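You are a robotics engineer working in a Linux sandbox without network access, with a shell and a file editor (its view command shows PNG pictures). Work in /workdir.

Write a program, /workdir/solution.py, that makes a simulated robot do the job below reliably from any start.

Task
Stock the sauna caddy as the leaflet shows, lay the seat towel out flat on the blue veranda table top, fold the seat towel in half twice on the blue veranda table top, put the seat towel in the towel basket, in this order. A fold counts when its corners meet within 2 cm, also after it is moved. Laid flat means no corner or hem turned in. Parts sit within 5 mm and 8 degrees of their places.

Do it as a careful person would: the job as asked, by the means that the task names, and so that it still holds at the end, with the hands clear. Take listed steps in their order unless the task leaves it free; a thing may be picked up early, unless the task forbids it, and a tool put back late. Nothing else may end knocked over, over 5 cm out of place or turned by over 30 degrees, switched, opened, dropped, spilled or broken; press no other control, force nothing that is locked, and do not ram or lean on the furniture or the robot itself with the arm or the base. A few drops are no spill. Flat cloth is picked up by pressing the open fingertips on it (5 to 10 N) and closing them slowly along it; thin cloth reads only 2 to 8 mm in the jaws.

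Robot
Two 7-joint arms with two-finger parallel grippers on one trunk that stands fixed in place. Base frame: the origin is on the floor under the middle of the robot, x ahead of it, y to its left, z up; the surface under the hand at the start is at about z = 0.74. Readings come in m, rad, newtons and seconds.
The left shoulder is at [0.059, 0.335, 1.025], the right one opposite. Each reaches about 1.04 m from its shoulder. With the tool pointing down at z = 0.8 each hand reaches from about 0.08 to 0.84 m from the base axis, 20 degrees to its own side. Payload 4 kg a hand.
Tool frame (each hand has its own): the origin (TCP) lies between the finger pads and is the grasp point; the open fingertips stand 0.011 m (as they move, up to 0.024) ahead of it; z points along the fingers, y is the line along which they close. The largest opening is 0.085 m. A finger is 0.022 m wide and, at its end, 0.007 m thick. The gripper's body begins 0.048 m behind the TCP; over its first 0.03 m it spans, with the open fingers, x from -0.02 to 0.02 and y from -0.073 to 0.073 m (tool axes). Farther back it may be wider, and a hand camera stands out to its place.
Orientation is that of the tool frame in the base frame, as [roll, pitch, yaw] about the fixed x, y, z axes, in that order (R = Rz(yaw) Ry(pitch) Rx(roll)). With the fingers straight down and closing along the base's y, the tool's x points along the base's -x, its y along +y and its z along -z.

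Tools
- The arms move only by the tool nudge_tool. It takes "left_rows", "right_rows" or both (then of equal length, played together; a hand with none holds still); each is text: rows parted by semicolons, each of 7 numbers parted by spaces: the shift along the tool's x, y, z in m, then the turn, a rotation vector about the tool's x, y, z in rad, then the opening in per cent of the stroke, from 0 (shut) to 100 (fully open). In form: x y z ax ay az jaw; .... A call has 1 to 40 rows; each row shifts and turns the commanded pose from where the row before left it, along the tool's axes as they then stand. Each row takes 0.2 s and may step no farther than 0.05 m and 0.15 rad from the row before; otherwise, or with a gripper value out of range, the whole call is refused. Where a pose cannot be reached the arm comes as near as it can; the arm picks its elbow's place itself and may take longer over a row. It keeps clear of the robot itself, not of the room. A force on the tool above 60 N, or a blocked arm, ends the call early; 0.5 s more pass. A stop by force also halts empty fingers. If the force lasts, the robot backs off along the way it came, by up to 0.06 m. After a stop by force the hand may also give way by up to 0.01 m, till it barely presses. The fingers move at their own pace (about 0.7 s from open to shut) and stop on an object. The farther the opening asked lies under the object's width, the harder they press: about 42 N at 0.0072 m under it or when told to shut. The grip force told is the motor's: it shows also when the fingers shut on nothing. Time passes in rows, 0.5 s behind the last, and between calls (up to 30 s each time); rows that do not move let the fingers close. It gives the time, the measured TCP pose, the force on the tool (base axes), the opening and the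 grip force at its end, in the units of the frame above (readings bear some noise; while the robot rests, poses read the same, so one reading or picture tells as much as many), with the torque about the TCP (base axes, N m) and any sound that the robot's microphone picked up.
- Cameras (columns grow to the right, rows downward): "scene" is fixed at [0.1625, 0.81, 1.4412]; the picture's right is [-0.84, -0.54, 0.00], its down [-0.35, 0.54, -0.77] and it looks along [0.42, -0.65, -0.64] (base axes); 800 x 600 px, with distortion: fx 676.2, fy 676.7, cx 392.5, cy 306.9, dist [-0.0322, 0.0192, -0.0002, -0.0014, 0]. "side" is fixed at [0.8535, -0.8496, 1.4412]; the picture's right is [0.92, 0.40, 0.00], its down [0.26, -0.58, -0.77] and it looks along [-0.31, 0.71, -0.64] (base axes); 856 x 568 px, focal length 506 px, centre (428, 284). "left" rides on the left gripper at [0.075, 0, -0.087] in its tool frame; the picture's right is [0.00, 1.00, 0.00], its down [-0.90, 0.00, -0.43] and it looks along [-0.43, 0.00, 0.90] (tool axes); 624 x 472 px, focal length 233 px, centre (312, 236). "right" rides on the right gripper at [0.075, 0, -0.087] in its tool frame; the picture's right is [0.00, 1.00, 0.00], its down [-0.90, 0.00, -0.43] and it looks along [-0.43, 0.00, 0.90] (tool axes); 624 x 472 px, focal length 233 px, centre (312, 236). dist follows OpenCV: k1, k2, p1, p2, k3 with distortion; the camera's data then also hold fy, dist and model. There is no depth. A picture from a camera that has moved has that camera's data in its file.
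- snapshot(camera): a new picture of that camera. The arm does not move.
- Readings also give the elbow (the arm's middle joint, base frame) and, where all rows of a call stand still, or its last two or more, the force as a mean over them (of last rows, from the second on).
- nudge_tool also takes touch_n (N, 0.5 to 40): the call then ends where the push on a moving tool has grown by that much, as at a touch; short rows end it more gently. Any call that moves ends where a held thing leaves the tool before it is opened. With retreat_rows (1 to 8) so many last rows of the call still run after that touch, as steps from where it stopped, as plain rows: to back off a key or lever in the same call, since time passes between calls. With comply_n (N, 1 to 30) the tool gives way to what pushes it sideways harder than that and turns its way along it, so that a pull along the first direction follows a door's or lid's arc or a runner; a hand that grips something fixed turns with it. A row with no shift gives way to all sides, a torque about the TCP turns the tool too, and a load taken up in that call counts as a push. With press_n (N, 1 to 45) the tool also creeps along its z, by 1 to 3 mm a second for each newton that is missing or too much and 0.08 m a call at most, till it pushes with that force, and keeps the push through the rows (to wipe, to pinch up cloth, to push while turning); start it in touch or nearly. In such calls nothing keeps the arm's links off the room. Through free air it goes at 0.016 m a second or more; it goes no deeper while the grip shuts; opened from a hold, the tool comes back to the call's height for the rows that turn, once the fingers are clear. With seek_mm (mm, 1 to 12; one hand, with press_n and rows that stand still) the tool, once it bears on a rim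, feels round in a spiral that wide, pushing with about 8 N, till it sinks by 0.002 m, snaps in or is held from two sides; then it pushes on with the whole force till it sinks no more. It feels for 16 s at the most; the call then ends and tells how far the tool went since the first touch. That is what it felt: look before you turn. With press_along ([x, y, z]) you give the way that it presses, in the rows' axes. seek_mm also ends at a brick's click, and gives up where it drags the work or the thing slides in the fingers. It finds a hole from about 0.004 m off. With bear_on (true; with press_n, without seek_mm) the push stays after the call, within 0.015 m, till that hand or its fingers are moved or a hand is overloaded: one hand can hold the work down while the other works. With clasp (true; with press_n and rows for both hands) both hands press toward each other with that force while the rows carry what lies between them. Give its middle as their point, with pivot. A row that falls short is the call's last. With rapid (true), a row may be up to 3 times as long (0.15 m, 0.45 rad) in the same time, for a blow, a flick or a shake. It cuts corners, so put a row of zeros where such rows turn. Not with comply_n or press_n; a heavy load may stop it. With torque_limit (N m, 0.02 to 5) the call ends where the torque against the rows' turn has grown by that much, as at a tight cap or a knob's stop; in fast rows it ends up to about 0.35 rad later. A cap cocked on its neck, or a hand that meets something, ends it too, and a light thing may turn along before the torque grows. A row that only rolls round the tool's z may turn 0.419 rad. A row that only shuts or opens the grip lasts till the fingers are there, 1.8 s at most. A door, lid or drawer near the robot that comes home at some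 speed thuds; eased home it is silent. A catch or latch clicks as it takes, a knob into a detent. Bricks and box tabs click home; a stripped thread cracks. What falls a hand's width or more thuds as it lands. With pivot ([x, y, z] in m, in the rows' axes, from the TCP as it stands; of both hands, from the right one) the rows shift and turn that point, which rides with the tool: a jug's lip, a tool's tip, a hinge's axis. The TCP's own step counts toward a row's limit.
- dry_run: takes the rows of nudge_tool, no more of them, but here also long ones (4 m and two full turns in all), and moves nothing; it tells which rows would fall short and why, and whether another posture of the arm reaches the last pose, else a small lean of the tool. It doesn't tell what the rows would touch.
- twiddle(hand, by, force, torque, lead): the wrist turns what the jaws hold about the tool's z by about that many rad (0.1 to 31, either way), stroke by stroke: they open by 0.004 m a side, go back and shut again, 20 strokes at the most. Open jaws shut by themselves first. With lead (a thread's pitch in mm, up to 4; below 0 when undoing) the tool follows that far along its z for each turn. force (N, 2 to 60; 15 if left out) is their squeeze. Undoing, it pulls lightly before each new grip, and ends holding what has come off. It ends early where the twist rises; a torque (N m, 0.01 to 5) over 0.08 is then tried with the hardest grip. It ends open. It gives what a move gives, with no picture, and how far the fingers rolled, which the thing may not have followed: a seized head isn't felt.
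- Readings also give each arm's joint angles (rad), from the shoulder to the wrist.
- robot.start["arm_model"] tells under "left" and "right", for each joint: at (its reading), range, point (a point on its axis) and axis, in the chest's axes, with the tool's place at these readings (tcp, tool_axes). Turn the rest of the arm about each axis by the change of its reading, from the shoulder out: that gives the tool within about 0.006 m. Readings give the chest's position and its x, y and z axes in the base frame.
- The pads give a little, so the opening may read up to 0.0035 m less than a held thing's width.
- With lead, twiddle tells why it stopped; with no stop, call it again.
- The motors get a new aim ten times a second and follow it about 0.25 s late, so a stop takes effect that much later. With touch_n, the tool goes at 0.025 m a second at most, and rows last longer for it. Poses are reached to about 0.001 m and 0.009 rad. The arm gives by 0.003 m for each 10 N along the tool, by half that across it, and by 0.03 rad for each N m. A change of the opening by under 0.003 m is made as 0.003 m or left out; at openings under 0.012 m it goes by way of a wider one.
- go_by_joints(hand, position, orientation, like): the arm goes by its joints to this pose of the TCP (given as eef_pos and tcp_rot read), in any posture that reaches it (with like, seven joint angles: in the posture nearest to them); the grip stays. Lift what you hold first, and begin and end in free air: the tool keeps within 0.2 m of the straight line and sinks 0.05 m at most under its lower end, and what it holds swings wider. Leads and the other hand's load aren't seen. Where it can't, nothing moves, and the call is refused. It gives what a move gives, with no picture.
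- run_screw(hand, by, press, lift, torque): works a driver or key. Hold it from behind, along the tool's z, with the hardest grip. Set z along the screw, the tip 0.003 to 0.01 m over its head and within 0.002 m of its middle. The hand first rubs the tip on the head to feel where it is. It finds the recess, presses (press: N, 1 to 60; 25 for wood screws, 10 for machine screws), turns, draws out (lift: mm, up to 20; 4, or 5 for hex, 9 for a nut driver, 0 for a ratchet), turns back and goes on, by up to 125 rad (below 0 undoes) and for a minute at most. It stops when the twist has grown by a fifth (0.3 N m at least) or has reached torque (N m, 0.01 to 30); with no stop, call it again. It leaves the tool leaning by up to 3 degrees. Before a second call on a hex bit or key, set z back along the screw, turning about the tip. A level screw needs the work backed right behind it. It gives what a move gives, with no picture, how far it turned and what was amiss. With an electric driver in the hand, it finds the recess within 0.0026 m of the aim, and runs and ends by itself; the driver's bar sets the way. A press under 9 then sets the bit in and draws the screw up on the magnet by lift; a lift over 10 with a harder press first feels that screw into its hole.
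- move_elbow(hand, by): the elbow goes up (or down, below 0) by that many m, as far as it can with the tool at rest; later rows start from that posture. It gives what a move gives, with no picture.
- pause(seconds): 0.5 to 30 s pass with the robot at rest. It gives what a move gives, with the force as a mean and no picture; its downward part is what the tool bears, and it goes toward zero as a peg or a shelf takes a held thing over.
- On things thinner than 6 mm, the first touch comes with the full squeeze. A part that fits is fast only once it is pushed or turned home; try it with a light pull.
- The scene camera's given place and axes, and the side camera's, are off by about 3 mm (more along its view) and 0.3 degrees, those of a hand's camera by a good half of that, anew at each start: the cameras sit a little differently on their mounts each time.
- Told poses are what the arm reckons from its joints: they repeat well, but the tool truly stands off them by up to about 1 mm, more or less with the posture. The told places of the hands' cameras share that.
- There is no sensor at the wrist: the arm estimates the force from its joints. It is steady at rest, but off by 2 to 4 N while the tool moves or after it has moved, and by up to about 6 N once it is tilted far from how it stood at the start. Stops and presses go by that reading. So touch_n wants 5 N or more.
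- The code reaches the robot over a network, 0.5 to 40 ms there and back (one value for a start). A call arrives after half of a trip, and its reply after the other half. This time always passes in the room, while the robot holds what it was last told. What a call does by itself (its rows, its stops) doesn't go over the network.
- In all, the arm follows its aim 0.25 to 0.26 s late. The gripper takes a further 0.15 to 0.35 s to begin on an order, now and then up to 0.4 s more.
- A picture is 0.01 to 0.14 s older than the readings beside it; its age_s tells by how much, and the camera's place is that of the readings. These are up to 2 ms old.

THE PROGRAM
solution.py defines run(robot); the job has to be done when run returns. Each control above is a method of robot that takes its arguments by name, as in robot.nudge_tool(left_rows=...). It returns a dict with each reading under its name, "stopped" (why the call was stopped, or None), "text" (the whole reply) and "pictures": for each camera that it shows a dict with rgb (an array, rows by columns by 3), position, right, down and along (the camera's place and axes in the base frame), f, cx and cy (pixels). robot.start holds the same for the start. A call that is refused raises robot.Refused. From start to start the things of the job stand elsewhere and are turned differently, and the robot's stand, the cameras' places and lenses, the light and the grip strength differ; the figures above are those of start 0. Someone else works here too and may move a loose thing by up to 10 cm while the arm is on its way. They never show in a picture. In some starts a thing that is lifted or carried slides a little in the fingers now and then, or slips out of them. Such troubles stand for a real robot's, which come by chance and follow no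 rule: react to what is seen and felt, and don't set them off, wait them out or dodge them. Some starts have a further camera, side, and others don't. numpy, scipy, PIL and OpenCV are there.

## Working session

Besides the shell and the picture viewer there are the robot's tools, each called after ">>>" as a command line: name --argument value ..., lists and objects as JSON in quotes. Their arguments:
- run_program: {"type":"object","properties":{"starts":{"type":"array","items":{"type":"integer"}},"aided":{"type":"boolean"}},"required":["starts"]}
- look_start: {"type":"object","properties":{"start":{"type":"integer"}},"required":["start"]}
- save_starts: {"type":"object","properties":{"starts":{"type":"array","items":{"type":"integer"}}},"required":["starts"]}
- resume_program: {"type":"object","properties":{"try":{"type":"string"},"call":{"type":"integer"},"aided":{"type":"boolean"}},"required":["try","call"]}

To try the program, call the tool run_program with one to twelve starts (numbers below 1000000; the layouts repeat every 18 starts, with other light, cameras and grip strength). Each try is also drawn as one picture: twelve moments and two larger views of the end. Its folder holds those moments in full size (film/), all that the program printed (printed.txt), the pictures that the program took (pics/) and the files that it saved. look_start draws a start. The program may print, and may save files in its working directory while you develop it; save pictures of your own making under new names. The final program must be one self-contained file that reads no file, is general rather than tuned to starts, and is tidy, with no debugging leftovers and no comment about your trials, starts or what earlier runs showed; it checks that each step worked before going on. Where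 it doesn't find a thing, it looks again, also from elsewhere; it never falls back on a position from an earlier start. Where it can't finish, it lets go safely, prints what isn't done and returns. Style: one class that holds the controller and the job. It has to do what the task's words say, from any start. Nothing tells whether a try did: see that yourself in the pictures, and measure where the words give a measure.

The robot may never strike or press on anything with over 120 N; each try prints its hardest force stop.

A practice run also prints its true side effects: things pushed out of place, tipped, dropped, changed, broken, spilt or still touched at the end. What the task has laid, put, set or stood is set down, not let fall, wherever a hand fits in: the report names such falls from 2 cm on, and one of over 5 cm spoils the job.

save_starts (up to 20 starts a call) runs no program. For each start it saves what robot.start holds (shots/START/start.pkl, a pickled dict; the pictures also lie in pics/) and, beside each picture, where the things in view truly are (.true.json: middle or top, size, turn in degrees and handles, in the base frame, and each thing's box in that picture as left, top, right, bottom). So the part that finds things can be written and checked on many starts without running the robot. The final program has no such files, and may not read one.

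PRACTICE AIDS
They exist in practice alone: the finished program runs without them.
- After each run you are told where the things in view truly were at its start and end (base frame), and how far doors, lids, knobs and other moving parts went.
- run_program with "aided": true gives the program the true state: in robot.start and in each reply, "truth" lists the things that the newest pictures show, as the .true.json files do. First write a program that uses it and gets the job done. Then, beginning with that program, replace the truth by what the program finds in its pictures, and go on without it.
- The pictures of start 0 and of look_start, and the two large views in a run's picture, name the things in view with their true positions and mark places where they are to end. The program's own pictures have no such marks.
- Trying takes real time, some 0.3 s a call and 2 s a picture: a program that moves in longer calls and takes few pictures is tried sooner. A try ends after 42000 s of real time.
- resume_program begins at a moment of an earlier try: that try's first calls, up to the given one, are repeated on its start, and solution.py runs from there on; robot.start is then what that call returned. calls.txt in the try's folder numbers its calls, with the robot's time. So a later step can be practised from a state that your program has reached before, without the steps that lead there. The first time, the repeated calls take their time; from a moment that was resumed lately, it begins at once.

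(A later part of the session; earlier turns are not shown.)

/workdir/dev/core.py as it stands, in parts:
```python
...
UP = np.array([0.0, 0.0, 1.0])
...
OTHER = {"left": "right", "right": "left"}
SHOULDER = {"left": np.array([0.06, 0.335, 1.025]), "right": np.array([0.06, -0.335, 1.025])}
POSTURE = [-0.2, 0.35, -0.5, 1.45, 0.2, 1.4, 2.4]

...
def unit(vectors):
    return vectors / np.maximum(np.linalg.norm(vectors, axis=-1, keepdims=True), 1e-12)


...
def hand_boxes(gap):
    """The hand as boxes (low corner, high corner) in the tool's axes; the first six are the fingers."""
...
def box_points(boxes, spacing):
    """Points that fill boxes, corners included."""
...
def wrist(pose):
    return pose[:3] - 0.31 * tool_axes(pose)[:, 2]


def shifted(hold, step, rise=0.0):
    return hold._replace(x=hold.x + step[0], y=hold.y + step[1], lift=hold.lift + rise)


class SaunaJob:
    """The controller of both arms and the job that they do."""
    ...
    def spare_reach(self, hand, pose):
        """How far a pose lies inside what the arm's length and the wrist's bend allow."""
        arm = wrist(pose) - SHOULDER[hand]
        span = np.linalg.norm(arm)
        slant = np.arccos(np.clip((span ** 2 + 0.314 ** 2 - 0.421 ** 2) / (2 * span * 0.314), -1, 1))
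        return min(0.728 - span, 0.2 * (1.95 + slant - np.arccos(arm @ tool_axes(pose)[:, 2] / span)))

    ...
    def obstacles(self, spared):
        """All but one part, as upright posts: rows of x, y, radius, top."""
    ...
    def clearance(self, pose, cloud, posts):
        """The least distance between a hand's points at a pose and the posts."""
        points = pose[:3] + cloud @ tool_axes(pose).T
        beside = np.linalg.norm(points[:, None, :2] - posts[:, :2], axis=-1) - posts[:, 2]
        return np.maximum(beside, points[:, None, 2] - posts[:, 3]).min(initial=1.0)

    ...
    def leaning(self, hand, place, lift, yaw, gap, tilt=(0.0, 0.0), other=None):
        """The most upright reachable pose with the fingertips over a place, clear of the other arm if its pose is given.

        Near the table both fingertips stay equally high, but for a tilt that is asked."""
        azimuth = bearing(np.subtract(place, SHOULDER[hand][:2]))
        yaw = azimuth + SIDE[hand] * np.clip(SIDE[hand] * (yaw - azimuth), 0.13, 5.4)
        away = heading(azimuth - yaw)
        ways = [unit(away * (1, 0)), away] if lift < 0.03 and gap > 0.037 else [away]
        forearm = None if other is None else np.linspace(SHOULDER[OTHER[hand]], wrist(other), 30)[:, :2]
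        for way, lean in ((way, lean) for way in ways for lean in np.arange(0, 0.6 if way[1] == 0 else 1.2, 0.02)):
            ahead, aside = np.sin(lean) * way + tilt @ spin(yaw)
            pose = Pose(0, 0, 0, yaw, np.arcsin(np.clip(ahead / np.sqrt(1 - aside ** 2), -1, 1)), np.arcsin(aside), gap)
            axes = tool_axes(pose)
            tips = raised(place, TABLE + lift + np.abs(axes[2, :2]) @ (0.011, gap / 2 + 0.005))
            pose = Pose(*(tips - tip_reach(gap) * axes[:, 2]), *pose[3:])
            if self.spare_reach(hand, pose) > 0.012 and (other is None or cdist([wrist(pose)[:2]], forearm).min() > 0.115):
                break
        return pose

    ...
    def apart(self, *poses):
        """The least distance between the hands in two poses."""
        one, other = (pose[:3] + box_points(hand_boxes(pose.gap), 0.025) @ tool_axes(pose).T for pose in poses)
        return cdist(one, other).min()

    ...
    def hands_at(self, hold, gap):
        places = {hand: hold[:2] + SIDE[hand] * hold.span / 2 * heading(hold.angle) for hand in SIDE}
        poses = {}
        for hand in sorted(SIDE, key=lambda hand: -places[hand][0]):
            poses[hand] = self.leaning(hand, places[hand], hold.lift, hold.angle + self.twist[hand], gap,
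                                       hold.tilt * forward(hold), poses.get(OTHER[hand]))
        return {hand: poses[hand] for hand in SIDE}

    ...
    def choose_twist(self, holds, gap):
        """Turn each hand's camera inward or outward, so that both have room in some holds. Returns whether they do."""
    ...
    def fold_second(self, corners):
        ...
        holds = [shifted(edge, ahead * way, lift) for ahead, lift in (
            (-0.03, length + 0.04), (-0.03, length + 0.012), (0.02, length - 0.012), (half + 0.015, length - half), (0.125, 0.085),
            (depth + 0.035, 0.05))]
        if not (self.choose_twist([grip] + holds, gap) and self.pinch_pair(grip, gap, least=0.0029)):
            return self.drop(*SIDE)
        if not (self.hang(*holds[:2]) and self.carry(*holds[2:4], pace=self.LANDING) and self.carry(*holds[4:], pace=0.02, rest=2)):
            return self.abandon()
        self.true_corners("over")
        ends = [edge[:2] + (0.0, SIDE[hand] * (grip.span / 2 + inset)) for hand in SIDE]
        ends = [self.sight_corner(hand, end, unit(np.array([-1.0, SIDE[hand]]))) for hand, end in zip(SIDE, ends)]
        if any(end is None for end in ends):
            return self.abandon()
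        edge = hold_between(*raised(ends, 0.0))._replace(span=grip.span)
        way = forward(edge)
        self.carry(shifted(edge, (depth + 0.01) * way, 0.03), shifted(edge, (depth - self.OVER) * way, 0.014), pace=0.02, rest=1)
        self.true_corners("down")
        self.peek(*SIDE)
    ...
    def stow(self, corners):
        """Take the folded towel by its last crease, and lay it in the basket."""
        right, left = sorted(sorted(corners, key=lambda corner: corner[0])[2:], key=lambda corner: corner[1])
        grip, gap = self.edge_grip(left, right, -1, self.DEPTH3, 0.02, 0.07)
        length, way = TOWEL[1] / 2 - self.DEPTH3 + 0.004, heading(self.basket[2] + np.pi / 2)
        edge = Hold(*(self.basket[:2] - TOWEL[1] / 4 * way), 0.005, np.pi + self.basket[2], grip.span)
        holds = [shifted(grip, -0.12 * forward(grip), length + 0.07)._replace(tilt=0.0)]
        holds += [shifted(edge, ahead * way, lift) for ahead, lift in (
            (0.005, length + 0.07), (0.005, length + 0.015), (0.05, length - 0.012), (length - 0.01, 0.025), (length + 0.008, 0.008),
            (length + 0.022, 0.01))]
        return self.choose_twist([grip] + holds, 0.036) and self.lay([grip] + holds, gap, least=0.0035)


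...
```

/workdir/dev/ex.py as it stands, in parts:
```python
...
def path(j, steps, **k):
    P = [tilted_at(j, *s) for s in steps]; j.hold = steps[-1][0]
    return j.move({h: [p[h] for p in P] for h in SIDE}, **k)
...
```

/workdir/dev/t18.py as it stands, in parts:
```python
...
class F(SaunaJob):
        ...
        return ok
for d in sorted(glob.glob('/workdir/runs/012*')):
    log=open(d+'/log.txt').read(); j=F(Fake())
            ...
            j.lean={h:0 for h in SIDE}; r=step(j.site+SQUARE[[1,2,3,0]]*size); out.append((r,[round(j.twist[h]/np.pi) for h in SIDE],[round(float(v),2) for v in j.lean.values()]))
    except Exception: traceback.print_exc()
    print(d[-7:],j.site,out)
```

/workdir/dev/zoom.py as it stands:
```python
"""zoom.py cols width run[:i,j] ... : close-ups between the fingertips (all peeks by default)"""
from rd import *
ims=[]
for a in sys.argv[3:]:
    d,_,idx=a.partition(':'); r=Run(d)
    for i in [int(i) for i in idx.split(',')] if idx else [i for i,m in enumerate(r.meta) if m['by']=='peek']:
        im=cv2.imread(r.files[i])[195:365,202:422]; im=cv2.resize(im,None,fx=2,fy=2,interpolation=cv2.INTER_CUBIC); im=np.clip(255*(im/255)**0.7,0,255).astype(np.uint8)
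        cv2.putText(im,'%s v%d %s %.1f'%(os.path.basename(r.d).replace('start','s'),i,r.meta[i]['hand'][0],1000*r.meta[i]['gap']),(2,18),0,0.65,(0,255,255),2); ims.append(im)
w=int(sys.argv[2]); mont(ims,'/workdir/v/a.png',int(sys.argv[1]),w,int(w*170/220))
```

```bash
cd /workdir; sed -i 's/ends = \[edge\[:2\] + (0.0, SIDE\[hand\] \* (grip.span \/ 2 + inset)) for hand in SIDE\]/ends = [edge[:2] + SIDE[hand] * (grip.span \/ 2 + inset) * leftward(way) for hand in SIDE]/' dev/core.py; sed -i 's/except Exception: traceback.print_exc()/except Exception: traceback.print_exc(); break/' dev/t18.py; cd /tmp; python /workdir/dev/t18.py 2>&1 | cut -c1-200 | tail -40
```

```text
start10 [0.49 0.11] [(True, [-1, -1], [0.0, 0.32]), (None, [1, -2], [0.05, 0.05]), (False, [3, -3], [0.0, 0.0])]
start11 [0.49  0.025] [(True, [-1, -1], [0.0, 0.16]), (None, [1, -2], [0.05, 0.05]), (False, [3, -3], [0.0, 0.0])]
start12 [0.485 0.015] [(True, [-1, -1], [0.0, 0.12]), (None, [1, -2], [0.05, 0.05]), (False, [3, -3], [0.0, 0.0])]
start13 [ 0.48  -0.025] [(True, [-1, -1], [0.0, 0.04]), (None, [1, -2], [0.05, 0.05]), (False, [3, -3], [0.0, 0.0])]
start14 [0.48 0.11] [(True, [-1, -1], [0.0, 0.3]), (None, [1, -2], [0.05, 0.05]), (False, [3, -3], [0.0, 0.0])]
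start15 [ 0.565 -0.01 ] [(True, [-1, -1], [0.0, 0.26]), (None, [1, -2], [0.05, 0.05]), (False, [3, -3], [0.0, 0.0])]
start16 [0.44  0.015] [(True, [-1, -1], [0.0, 0.02]), (None, [1, -2], [0.05, 0.05]), (False, [3, -3], [0.0, 0.0])]
start17 [0.48  0.135] [(True, [-1, -1], [0.0, 0.35]), (None, [1, -2], [0.05, 0.05]), (False, [3, -3], [0.0, 0.0])]
_start6 [0.445 0.04 ] [(True, [-1, -1], [0.0, 0.08]), (None, [1, -2], [0.05, 0.05]), (False, [3, -3], [0.0, 0.0])]
_start7 [0.46 0.02] [(True, [-1, -1], [0.0, 0.08]), (None, [1, -2], [0.05, 0.05]), (False, [3, -3], [0.0, 0.0])]
_start8 [0.48  0.005] [(True, [-1, -1], [0.0, 0.08]), (None, [1, -2], [0.05, 0.05]), (False, [3, -3], [0.0, 0.0])]
_start9 [0.505 0.03 ] [(True, [-1, -1], [0.0, 0.2]), (None, [1, -2], [0.05, 0.05]), (False, [3, -3], [0.0, 0.0])]
```

```bash
cd /workdir; sed -i 's/self.edge_grip(left, right, -1, self.DEPTH3, 0.02, 0.07)/self.edge_grip(left, right, -1, self.DEPTH3, 0.015, 0.07)/' dev/core.py; cd /tmp; python /workdir/dev/t18.py 2>&1 | cut -c1-200 | tail -40; grep -n "def obstacles" -A20 /workdir/dev/core.py
```

```text
start10 [0.49 0.11] [(True, [-1, -1], [0.0, 0.32]), (None, [1, -2], [0.05, 0.05]), (True, [0, -2], [0.34, 0.07])]
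start11 [0.49  0.025] [(True, [-1, -1], [0.0, 0.16]), (None, [1, -2], [0.05, 0.05]), (True, [0, -2], [0.3, 0.07])]
start12 [0.485 0.015] [(True, [-1, -1], [0.0, 0.12]), (None, [1, -2], [0.05, 0.05]), (False, [3, -3], [0.0, 0.0])]
start13 [ 0.48  -0.025] [(True, [-1, -1], [0.0, 0.04]), (None, [1, -2], [0.05, 0.05]), (False, [3, -3], [0.0, 0.0])]
start14 [0.48 0.11] [(True, [-1, -1], [0.0, 0.3]), (None, [1, -2], [0.05, 0.05]), (True, [0, -2], [0.32, 0.07])]
start15 [ 0.565 -0.01 ] [(True, [-1, -1], [0.0, 0.26]), (None, [1, -2], [0.05, 0.05]), (False, [3, -3], [0.0, 0.0])]
start16 [0.44  0.015] [(True, [-1, -1], [0.0, 0.02]), (None, [1, -2], [0.05, 0.05]), (False, [3, -3], [0.0, 0.0])]
start17 [0.48  0.135] [(True, [-1, -1], [0.0, 0.35]), (None, [1, -2], [0.05, 0.05]), (False, [3, -3], [0.0, 0.0])]
_start6 [0.445 0.04 ] [(True, [-1, -1], [0.0, 0.08]), (None, [1, -2], [0.05, 0.05]), (False, [3, -3], [0.0, 0.0])]
_start7 [0.46 0.02] [(True, [-1, -1], [0.0, 0.08]), (None, [1, -2], [0.05, 0.05]), (False, [3, -3], [0.0, 0.0])]
_start8 [0.48  0.005] [(True, [-1, -1], [0.0, 0.08]), (None, [1, -2], [0.05, 0.05]), (True, [0, -2], [0.36, 0.07])]
_start9 [0.505 0.03 ] [(True, [-1, -1], [0.0, 0.2]), (None, [1, -2], [0.05, 0.05]), (False, [3, -3], [0.0, 0.0])]
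741:    def obstacles(self, spared):
742-        """All but one part, as upright posts: rows of x, y, radius, top."""
743-        posts = [(*place, radius(part), TABLE + height(part)) for part, place in self.loose.items() if part != spared]
744-        posts += [(*placed(self.caddy, part.hole), radius(part), CADDY_FLOOR + height(part))
745-                  for part in self.stocked if part != spared]
746-        if self.leaflet is not None:
747-            face = plane_grid((0.0, -0.21), (0.181, 0.211), 0.015).reshape(-1, 2)
748-            posts += list(np.c_[placed(self.leaflet, face), np.full(len(face), 0.01), TABLE + 0.015 + 1.45 * face[:, 0]])
749-        if self.basket is not None:
750-            posts += [(*place, 0.005, TABLE + BASKET[2]) for place in spaced(placed(self.basket, SQUARE * BASKET[:2]), 0.01)]
751-            posts += [(*place, 0.003, CADDY_TOP) for place in spaced(placed(self.caddy, SQUARE * CADDY_SIZE), 0.01)]
752-        return np.array(posts).reshape(-1, 4)
753-
754-    def clearance(self, pose, cloud, posts):
755-        """The least distance between a hand's points at a pose and the posts."""
756-        points = pose[:3] + cloud @ tool_axes(pose).T
757-        beside = np.linalg.norm(points[:, None, :2] - posts[:, :2], axis=-1) - posts[:, 2]
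758-        return np.maximum(beside, points[:, None, 2] - posts[:, 3]).min(initial=1.0)
759-
760-    def plan_grip(self, part, foot, pitches, play):
761-        """The pose in which the left hand best holds a part that stands at a place."""
```

```bash
cd /workdir; cat > /tmp/dbg.py <<'E'
import sys; sys.path.insert(0,'/workdir/dev')
src=open('/workdir/dev/t18.py').read().replace("for d in sorted(","""def ct(s,holds,gap):
    r=SaunaJob.choose_twist(s,holds,gap)
    if not r:
        s.twist={'left':0,'right':-2*np.pi}
        for h in holds:
            P=s.hands_at(h,gap); print('  ',np.round(h,2),'apart %.3f'%s.apart(*P.values()),[(round(s.spare_reach(k,p),3),round(s.clearance(p,box_points(hand_boxes(gap),0.02),s.obstacles(None)),3),round(p.pitch,2),round(p.roll,2)) for k,p in P.items()])
    return r
F.choose_twist=ct
for d in sorted(""").replace("glob.glob('/workdir/runs/012*'))","glob.glob('/workdir/runs/012*t1[25]'))")
exec(src)
E
cd /tmp; python dbg.py 2>&1 | sed 's/np.float64//g' | cut -c1-220 | tail -40
```

```text
   [ 0.55  0.02  0.    1.57  0.18 -0.07] apart 0.026 [((0.168), (0.066), (0.0), (0.07)), ((0.155), (0.07), (0.0), (0.07))]
   [0.43 0.02 0.18 1.57 0.18 0.  ] apart 0.026 [((0.181), (0.186), (0.0), (0.0)), ((0.177), (0.184), (0.0), (0.0))]
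   [ 0.51 -0.46  0.19  3.37  0.18  0.  ] apart 0.054 [((0.046), (0.142), (-0.19), (0.76)), ((0.124), (0.149), (0.0), (0.0))]
   [ 0.51 -0.46  0.13  3.37  0.18  0.  ] apart 0.054 [((0.057), (0.087), (-0.19), (0.76)), ((0.143), (0.094), (0.0), (0.0))]
   [ 0.5  -0.42  0.11  3.37  0.18  0.  ] apart 0.048 [((0.077), (0.061), (-0.16), (0.66)), ((0.168), (0.067), (0.0), (0.0))]
   [ 0.49 -0.37  0.03  3.37  0.18  0.  ] apart 0.042 [((0.109), (0.016), (-0.14), (0.56)), ((0.199), (0.029), (0.0), (0.0))]
   [ 0.49 -0.35  0.01  3.37  0.18  0.  ] apart 0.040 [((0.116), (0.001), (-0.13), (0.53)), ((0.206), (0.016), (0.0), (0.0))]
   [ 0.49 -0.34  0.02  3.37  0.18  0.  ] apart 0.039 [((0.123), (0.001), (-0.13), (0.51)), ((0.208), (0.015), (0.0), (0.0))]
start12 [0.485 0.015] [(True, [-1, -1], [0.0, 0.12]), (None, [1, -2], [0.05, 0.05]), (False, [0, -2], [0.0, 0.0])]
   [ 0.63 -0.01  0.    1.57  0.18 -0.07] apart 0.026 [((0.085), (0.076), (-0.0), (0.07)), ((0.093), (0.083), (0.0), (0.07))]
   [ 0.51 -0.01  0.18  1.57  0.18  0.  ] apart 0.026 [((0.157), (0.177), (0.0), (0.0)), ((0.16), (0.157), (0.0), (0.0))]
   [ 0.58 -0.48  0.19  3.03  0.18  0.  ] apart 0.079 [((0.018), (0.144), (-0.46), (0.58)), ((0.057), (0.149), (0.0), (0.0))]
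   [ 0.58 -0.48  0.13  3.03  0.18  0.  ] apart 0.075 [((0.018), (0.089), (-0.43), (0.55)), ((0.074), (0.094), (0.0), (0.0))]
   [ 0.58 -0.43  0.11  3.03  0.18  0.  ] apart 0.064 [((0.017), (0.063), (-0.34), (0.43)), ((0.086), (0.067), (0.0), (0.0))]
   [ 0.59 -0.38  0.03  3.03  0.18  0.  ] apart 0.057 [((0.038), (0.015), (-0.28), (0.34)), ((0.101), (0.029), (0.0), (0.0))]
   [ 0.59 -0.36  0.01  3.03  0.18  0.  ] apart 0.056 [((0.047), (0.006), (-0.27), (0.32)), ((0.102), (0.016), (0.0), (0.0))]
   [ 0.59 -0.35  0.02  3.03  0.18  0.  ] apart 0.055 [((0.052), (0.001), (-0.26), (0.3)), ((0.101), (0.015), (0.0), (0.0))]
start15 [ 0.565 -0.01 ] [(True, [-1, -1], [0.0, 0.26]), (None, [1, -2], [0.05, 0.05]), (False, [0, -2], [0.0, 0.0])]
```

```bash
cd /workdir; python - <<'E'
s=open('/workdir/dev/core.py').read()
def rep(a,b):
    global s
    assert s.count(a)==1,(s.count(a),a); s=s.replace(a,b)
rep('''def shifted(hold, step, rise=0.0):''','''def forearm(hand, pose):
    """Points along a forearm whose elbow is up."""
    arm = wrist(pose) - SHOULDER[hand]
    span = np.linalg.norm(arm)
    along = min((span ** 2 + UPPER_ARM ** 2 - FOREARM ** 2) / (2 * span), UPPER_ARM)
    elbow = along * unit(arm) + np.sqrt(UPPER_ARM ** 2 - along ** 2) * unit(np.cross(arm, np.cross(UP, arm)))
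    return SHOULDER[hand] + np.linspace(elbow, arm, 20)


def shifted(hold, step, rise=0.0):''')
rep("(span ** 2 + 0.314 ** 2 - 0.421 ** 2) / (2 * span * 0.314)","(span ** 2 + FOREARM ** 2 - UPPER_ARM ** 2) / (2 * span * FOREARM)")
rep("POSTURE = [","UPPER_ARM, FOREARM = 0.421, 0.314\nPOSTURE = [")
rep("        forearm = None if other is None else np.linspace(SHOULDER[OTHER[hand]], wrist(other), 30)[:, :2]\n","")
rep("""            if self.spare_reach(hand, pose) > 0.012 and (other is None or cdist([wrist(pose)[:2]], forearm).min() > 0.115):
""","""            clear = other is None or cdist([wrist(pose)], forearm(OTHER[hand], other)).min() > 0.115
            if clear and self.spare_reach(hand, pose) > 0.012:
""")
rep("""(0.005, length + 0.07), (0.005, length + 0.015), (0.05, length - 0.012), (length - 0.01, 0.025), (length + 0.008, 0.008),
            (length + 0.022, 0.01))]""","""(0.0, length + 0.07), (0.0, length + 0.015), (0.04, length - 0.012), (length - 0.018, 0.028), (length - 0.002, 0.012),
            (length + 0.012, 0.018))]""")
open('/workdir/dev/core.py','w').write(s)
E
cd /tmp; python /workdir/dev/t18.py 2>&1 | cut -c1-200 | tail -40
```

```text
start10 [0.49 0.11] [(True, [-1, -1], [0.0, 0.32]), (None, [1, -2], [0.05, 0.05]), (True, [0, -2], [0.08, 0.07])]
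start11 [0.49  0.025] [(True, [-1, -1], [0.0, 0.16]), (None, [1, -2], [0.05, 0.05]), (True, [0, -2], [0.32, 0.07])]
start12 [0.485 0.015] [(True, [-1, -1], [0.0, 0.12]), (None, [1, -2], [0.05, 0.05]), (True, [0, -2], [0.3, 0.07])]
start13 [ 0.48  -0.025] [(True, [-1, -1], [0.0, 0.04]), (None, [1, -2], [0.05, 0.05]), (True, [0, -2], [0.16, 0.07])]
start14 [0.48 0.11] [(True, [-1, -1], [0.0, 0.3]), (None, [1, -2], [0.05, 0.05]), (True, [0, -2], [0.12, 0.07])]
start15 [ 0.565 -0.01 ] [(True, [-1, -1], [0.0, 0.26]), (None, [1, -2], [0.05, 0.05]), (True, [0, -2], [0.38, 0.07])]
start16 [0.44  0.015] [(True, [-1, -1], [0.0, 0.02]), (None, [1, -2], [0.05, 0.05]), (True, [0, -2], [0.28, 0.07])]
   apart 0.014 release<lay [ 0.38 -0.12  0.97  2.61 -0.04  0.16] [ 0.52 -0.23  0.96 -2.2   0.    0.  ]
start17 [0.48  0.135] [(True, [-1, -1], [0.0, 0.35]), (None, [1, -2], [0.05, 0.05]), (True, [0, -2], [0.07, 0.07])]
_start6 [0.445 0.04 ] [(True, [-1, -1], [0.0, 0.08]), (None, [1, -2], [0.05, 0.05]), (True, [0, -2], [0.34, 0.07])]
_start7 [0.46 0.02] [(True, [-1, -1], [0.0, 0.08]), (None, [1, -2], [0.05, 0.05]), (True, [0, -2], [0.26, 0.07])]
_start8 [0.48  0.005] [(True, [-1, -1], [0.0, 0.08]), (None, [1, -2], [0.05, 0.05]), (True, [0, -2], [0.24, 0.07])]
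_start9 [0.505 0.03 ] [(True, [-1, -1], [0.0, 0.2]), (None, [1, -2], [0.05, 0.05]), (True, [0, -2], [0.12, 0.07])]
```

>>> resume_program --try "015_start11" --call 224 --aided true

```text
start 11: the program ran to its end; ended at 526 s after 81 calls; force stops 0; side effects: none; picture: runs/033_start11/film.png
truly, at the start (base frame, m): sauna caddy middle [0.518, 0.431, 0.751], turned -89.0 degrees; brown scent bottle middle [0.473, 0.252, 0.785], turned -10.0 degrees; green scent bottle middle [0.456, 0.054, 0.785], turned 76.0 degrees; grey scent bottle middle [0.583, 0.138, 0.785], turned 20.0 degrees; foot balm pot middle [0.299, 0.191, 0.766], turned 135.0 degrees; round yellow soap middle [0.364, 0.019, 0.758], turned -65.0 degrees; round bath brush middle [0.482, 0.181, 0.773], turned -59.0 degrees; berry cordial can middle [0.591, 0.212, 0.786], turned 46.0 degrees; berry cordial can middle [0.641, -0.006, 0.786], turned 26.0 degrees; seat towel middle [0.446, -0.115, 0.759], its own corners [[0.456, -0.01, 0.741], [0.511, -0.158, 0.741], [0.392, -0.23, 0.742], [0.347, -0.063, 0.756]], 27% lying open; blue veranda table top top [0.62, -0.05, 0.74], turned -90.0 degrees; towel basket top [0.538, -0.43, 0.745], turned -114.0 degrees; towel basket middle [0.538, -0.43, 0.76], turned -114.0 degrees; sauna caddy leaflet middle [0.83, 0.223, 0.873], turned -95.0 degrees
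truly, at the end (base frame, m): sauna caddy middle [0.518, 0.431, 0.751], turned -89.0 degrees; brown scent bottle middle [0.561, 0.468, 0.793], turned -92.0 degrees; green scent bottle middle [0.563, 0.397, 0.793], turned 136.0 degrees; grey scent bottle middle [0.483, 0.466, 0.793], turned 19.0 degrees; foot balm pot middle [0.484, 0.395, 0.774], turned 135.0 degrees; round yellow soap middle [0.405, 0.463, 0.766], turned -65.0 degrees; round bath brush middle [0.407, 0.393, 0.781], turned -59.0 degrees; berry cordial can middle [0.639, 0.399, 0.794], turned 39.0 degrees; berry cordial can middle [0.637, 0.47, 0.794], turned 25.0 degrees; seat towel middle [0.503, -0.43, 0.762], its own corners [[0.446, -0.463, 0.746], [0.57, -0.545, 0.76], [0.58, -0.513, 0.746], [0.447, -0.45, 0.746]], 24% lying open; blue veranda table top top [0.62, -0.05, 0.74], turned -90.0 degrees; towel basket top [0.538, -0.43, 0.745], turned -114.0 degrees; towel basket middle [0.538, -0.43, 0.76], turned -114.0 degrees
```

```bash
cd /workdir; tail -n +6 runs/033_start11/log.txt | grep -v touch | cut -c1-200; python dev/zoom.py 6 250 033_start11
```

```text
[0 v-1 t392 r0] VAR {}
[2 v0 t393 r1] sheet [-1.  2.  5.  1.] stray 5.3 area 1.018
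[3 v0 t393 r2] C flat [[320, 268, 3], [321, -161, 9], [653, -158, 8], [655, 273, 3]] 0.751
[10 v0 t411 r27] shut [(0.004, [0.9, 0.4, 8.7]), (0.0025, [1.5, -1.3, 4.8])]
[11 v0 t413 r37] eased [0.0025, 0.0025]
[14 v2 t417 r56] hung True [0.0025, 0.0025]
[15 v2 t417 r57] C hung [[322, -84, 6], [336, -116, 10], [648, -110, 6], [657, -84, 8]] 0.962
[23 v5 t429 r83] sheet [ 9.  5. -0.  4.] stray 5.6 area 1.046
[24 v5 t429 r83] C half [[324, -54, 1], [326, -56, 16], [653, -54, 19], [660, -50, 7]] 0.76
[31 v5 t452 r121] shut [(0.0043, [-1.7, 0.1, 10.5]), (0.0036, [-2.5, -0.7, 11.1])]
[32 v5 t454 r136] eased [0.004, 0.0036]
[35 v7 t458 r154] hung True [0.004, 0.0036]
[36 v7 t458 r155] C hung [[377, -70, 301], [377, -67, 325], [420, -76, 16], [398, -80, 11]] 1.066
[39 v7 t462 r178] C over [[489, -69, 52], [490, -67, 76], [400, -82, 0], [392, -77, 3]] 0.817
[40 v8 t462 r178] corner left [0.4075 0.1343] [0.4075 0.1358]
[41 v9 t462 r179] corner right [ 0.4075 -0.0843] [ 0.3955 -0.0738]
[43 v9 t464 r190] C down [[435, -66, 17], [435, -63, 41], [399, -81, 0], [391, -77, 3]] 0.782
[47 v11 t465 r197] C open [[408, -67, 12], [403, -65, 35], [397, -82, 0], [389, -77, 4]] 0.776
[53 v13 t469 r208] C skim [[368, -59, 9], [356, -64, 30], [362, -78, 0], [354, -74, 5]] 0.771
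[59 v16 t482 r218] sheet [13. -7. -3.  3.] stray 5.6 area 1.03
[60 v16 t482 r219] C fold [[368, -59, 9], [356, -64, 30], [362, -78, 0], [354, -74, 5]] 0.771
[60 v16 t482 r219] == fold 33
[67 v16 t503 r259] shut [(0.0072, [4.3, -1.5, 9.8]), (0.0133, [6.2, -0.3, 9.8])]
[68 v16 t506 r276] eased [0.0068, 0.0122]
[71 v18 t513 r314] hung True [0.0065, 0.0122]
[72 v18 t513 r315] C hung [[447, -462, 6], [555, -572, 43], [581, -513, 5], [449, -451, 9]] 0.911
[79 v20 t524 r339] C stowed [[446, -463, 5], [570, -545, 19], [580, -513, 5], [447, -450, 5]] 0.802
[79 v20 t524 r339] == stowed 156
```

View /workdir/v/a.png

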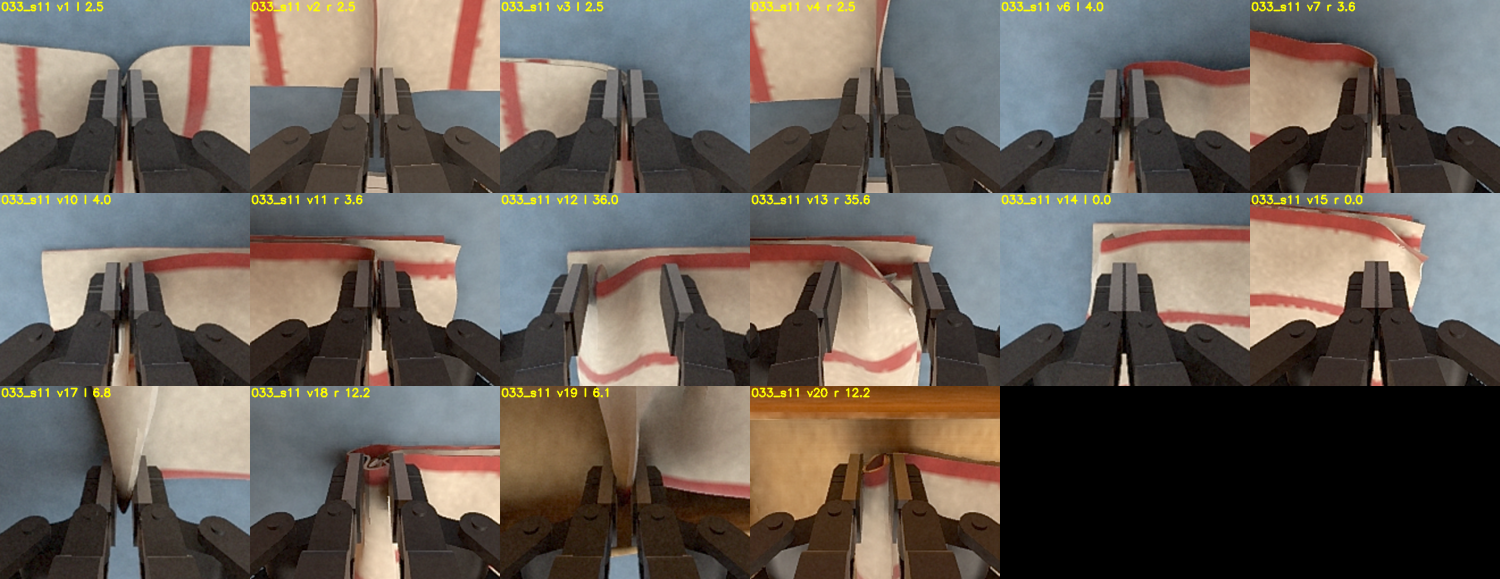

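```bash
cd /workdir; ls dev; wc -l dev/core.py
```

```text
__pycache__
air.py
core.py
core_012.py
core_032.py
corn.py
count.txt
crop.py
devjob.py
ex.py
fake.py
geo.py
ir1.py
ir10.py
ir11.py
ir12.py
ir2.py
ir3.py
ir4.py
ir5.py
ir6.py
ir7.py
ir8.py
ir9.py
lg.py
lib0.py
mont.py
rd.py
res.py
rounds.py
t1.py
t10.py
t11.py
t12.py
t13.py
t14.py
t15.py
t16.py
t17.py
t18.py
t2.py
t3.py
t4.py
t5.py
t6.py
t7.py
t8.py
t9.py
top.py
tw1.py
tw2.py
tw3.py
zoom.py
1390 dev/core.py
```

```bash
cd /workdir; grep -n "def \|^class " dev/core.py; cat dev/ir12.py; cat dev/res.py
```

```text
78:def spin(angle):
84:def heading(angle):
88:def bearing(vector):
92:def wrap(angle):
96:def unit(vectors):
100:def raised(points, z):
106:def tool_axes(pose):
110:def tip_reach(gap):
115:def hand_boxes(gap):
127:def box_points(boxes, spacing):
136:def radius(part):
140:def height(part):
144:def project(view, points):
150:def on_plane(view, pixels, z):
156:def sample(image, pixels):
165:def plane_grid(low, high, cell):
170:def remounted(view, mount):
177:def image_normals(view, points, tangents):
184:def caddy_edges():
199:def placed(frame, points):
204:def within(frame, points):
209:def part_contour(part, foot, axis, eye):
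239:def likeness(view, colour):
241:    def density(name):
250:def part_skin(part):
261:def colour_match(views, part, feet):
277:def ring_match(views, part, grid, cell):
295:def peaks(image, count, spacing):
302:def edge_support(view, points, tangents, shifts):
314:def locate_part(views, part, foot, span):
325:def rim(corners, count):
335:def fit_outline(views, shade, corners, low, high):
357:def find_leaflet(views):
363:def find_basket(views, low=(0.3, -0.65, -0.8), high=(0.8, -0.1, 0.8)):
368:def warmth(view, grid, z=TABLE + 0.003):
375:def table_front(view):
385:def map_cloth(view, grid, clear):
406:def spaced(outline, step):
414:def vertices(outline, play):
419:def leftward(vector):
423:def red_along(cloth, line, depths):
430:def leg(cloth, point, reach):
436:def bluntness(cloth, point, reaches):
442:def find_hems(cloth):
464:def find_corners(cloth):
476:def find_tip(cloth, direction):
483:def fit_sheet(cloth):
502:def hold_between(left, right):
507:def forward(hold):
511:def wrist(pose):
515:def forearm(hand, pose):
524:def shifted(hold, step, rise=0.0):
528:class SaunaJob:
531:    def __init__(self, robot):
551:    def tool(self, hand):
556:    def width(self, hand):
559:    def resync(self, hand):
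566:    def move(self, paths, pace=0.045, rest=0, **options):
602:    def go(self, hand, *poses, **options):
605:    def rise(self, hand, z):
609:    def set_gap(self, hand, gap, rest=1):
615:    def wrist_yaw(self, hand, place, yaw):
621:    def spare_reach(self, hand, pose):
628:    def park_pose(self, hand):
631:    def home(self, hand):
642:    def look(self, hand):
647:    def make_view(self, hand, picture, tool, gap):
665:    def spot_caddy(self, view):
691:    def caddy_hits(self, view, frame, reach):
706:    def fit_caddy(self, views, frame, reaches=(5, 2.5, 1.5), calibrate=False):
714:        def misses(trial, hits, softness):
730:    def find_caddy(self, view):
737:    def calibrate(self, views):
751:    def obstacles(self, spared):
764:    def clearance(self, pose, cloud, posts):
770:    def plan_grip(self, part, foot, pitches, play):
790:    def survey(self, turn):
801:    def find_parts(self, views):
824:    def take_stock(self, turn):
841:    def holds(self, part):
844:    def pick(self, part):
868:    def check_caddy(self):
876:    def seat(self, part, pose):
889:    def let_go(self, part):
893:    def stock(self, part):
918:    def stock_caddy(self):
934:    def room(self, points):
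936:        def from_box(frame, size):
943:    def look_down(self, hand, place, z):
949:    def find_site(self):
967:    def map_towel(self, view):
971:    def see_towel(self, place, z=1.13):
986:    def leaning(self, hand, place, lift, yaw, gap, tilt=(0.0, 0.0), other=None):
1005:    def nearest_yaw(self, hand, place, way):
1010:    def fits(self, hand, pose):
1016:    def apart(self, *poses):
1021:    def park(self, *hands):
1032:    def hands_at(self, hold, gap):
1040:    def carry(self, *holds, gap=0.0, pace=0.04, **options):
1050:    def measure_hold(self):
1054:    def grips(self, *hands):
1057:    def pinch(self, poses, drift=(0.0, 0.0)):
1079:    def drop(self, *hands):
1084:    def pinch_tip(self, hand, tip, inward):
1097:    def choose_twist(self, holds, gap):
1114:    def plan_lay(self, grip, gap, end, way, length):
1125:    def pinch_pair(self, hold, gap, least=0.0007):
1139:    def hang(self, *holds):
1146:    def lay(self, holds, gap, least=0.0007):
1157:    def release(self, hold):
1164:    def abandon(self):
1181:    def draw_out(self, hand):
1201:    def stretch(self):
1215:    def open_heap(self, cloth, turn):
1243:    def lay_by_hem(self, hem):
1264:    def smooth(self, corners):
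1284:    def lies_as(self, cloth, size, stray, misfit):
1295:    def spread_towel(self):
1315:    def fold_first(self, corners):
1324:    def edge_grip(self, left, right, way, depth, inset, tilt):
1330:    def sight_corner(self, hand, expected, outward):
1340:    def fold_second(self, corners):
1376:    def stow(self, corners):
1389:def run(robot):
from ex import *
def main(j):
    j.restore('012_start11'); k = counter(); v = VARIANTS[k % len(VARIANTS)]
    j.__dict__.update(BASE); j.__dict__.update(v); j.note('VAR', v)
    corners = j.lies_as(j.see_towel(j.site), TOWEL, 0.035, 0.03); j.true_corners('flat')
    if corners is not None: j.fold_first(corners)
    corners = j.lies_as(j.see_towel(j.site, 1.05), (TOWEL[1], TOWEL[0] / 2), 0.03, 0.04); j.true_corners('half')
    j.fold_second(corners)
    j.stow(quarter(j, 'fold'))
    j.note('== stowed', spread(j.true_corners('stowed'))); j.look_down('right', j.basket[:2], 0.98)
BASE = dict(LANDING=0.04, DEPTH2=0.048, OVER=0.008, SKIMS=(0.013,), DEPTH3=0.055)
VARIANTS = [{}]
run = guard(main)
"""set a job up for a resumed try"""
from devjob import *
import re
class R(Dev):
    DEPTH=0.002; INSET=0.012; GAP=0.04; ROUNDS=6; FOLD_GAP=0.04
    def restore(s, run):
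        log = open(f'/workdir/runs/{run}/log.txt').read(); f = lambda t: np.array(t.split(), float)
        m = re.findall(r'calibrated \[(.*?)\] \S+ \[(.*?)\]', log)[-1]
        s.caddy = f(m[0]); s.mount['left'] = f(m[1]) / 1000
        s.leaflet = f(re.findall(r'leaflet \[(.*?)\]', log)[-1]); s.basket = f(re.findall(r'basket \[(.*?)\]', log)[-1])
        s.front = float(re.findall(r'front ([\d.]+)', log)[-1]); s.site = f(re.findall(r'site \[(.*?)\]', log)[-1])
        s.stocked = list(PARTS)
        s.note('calibrated', s.caddy, 1, s.mount['left'] * 1000); s.note('leaflet', s.leaflet); s.note('front', s.front, 'basket', s.basket); s.note('site', s.site); s.note('STOCKED')
        for h in SIDE:
            s.goal[h] = s.goal[h]._replace(yaw=s.wrist_yaw(h, s.goal[h], s.goal[h].yaw)[0])
    def truth(s):
        return (s.things('seat towel') or [None])[0]
    def tell(s, tag):
        t = s.truth()
        if t: s.note('T', tag, 'open', t['lies_open'], 'top', t['top_z'], t['own_corners'])
    def true_corners(s, tag=None):
        s.robot.snapshot(camera='scene')
        c = np.array(s.truth()['own_corners'])
        if tag: s.note('C', tag, np.round((c - (0, 0, 0.741)) * 1000).astype(int).tolist(), s.truth()['top_z'])
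        return c
    def peek(s, *hands):
        for h in hands: s.look(h)
    def scene(s):
        s.robot.snapshot(camera='scene')
def guard(fn, cls=R):
    def run(robot):
        j = cls(robot)
        try: fn(j)
        except Exception: j.note(traceback.format_exc())
        finally: j.save()
    return run
```

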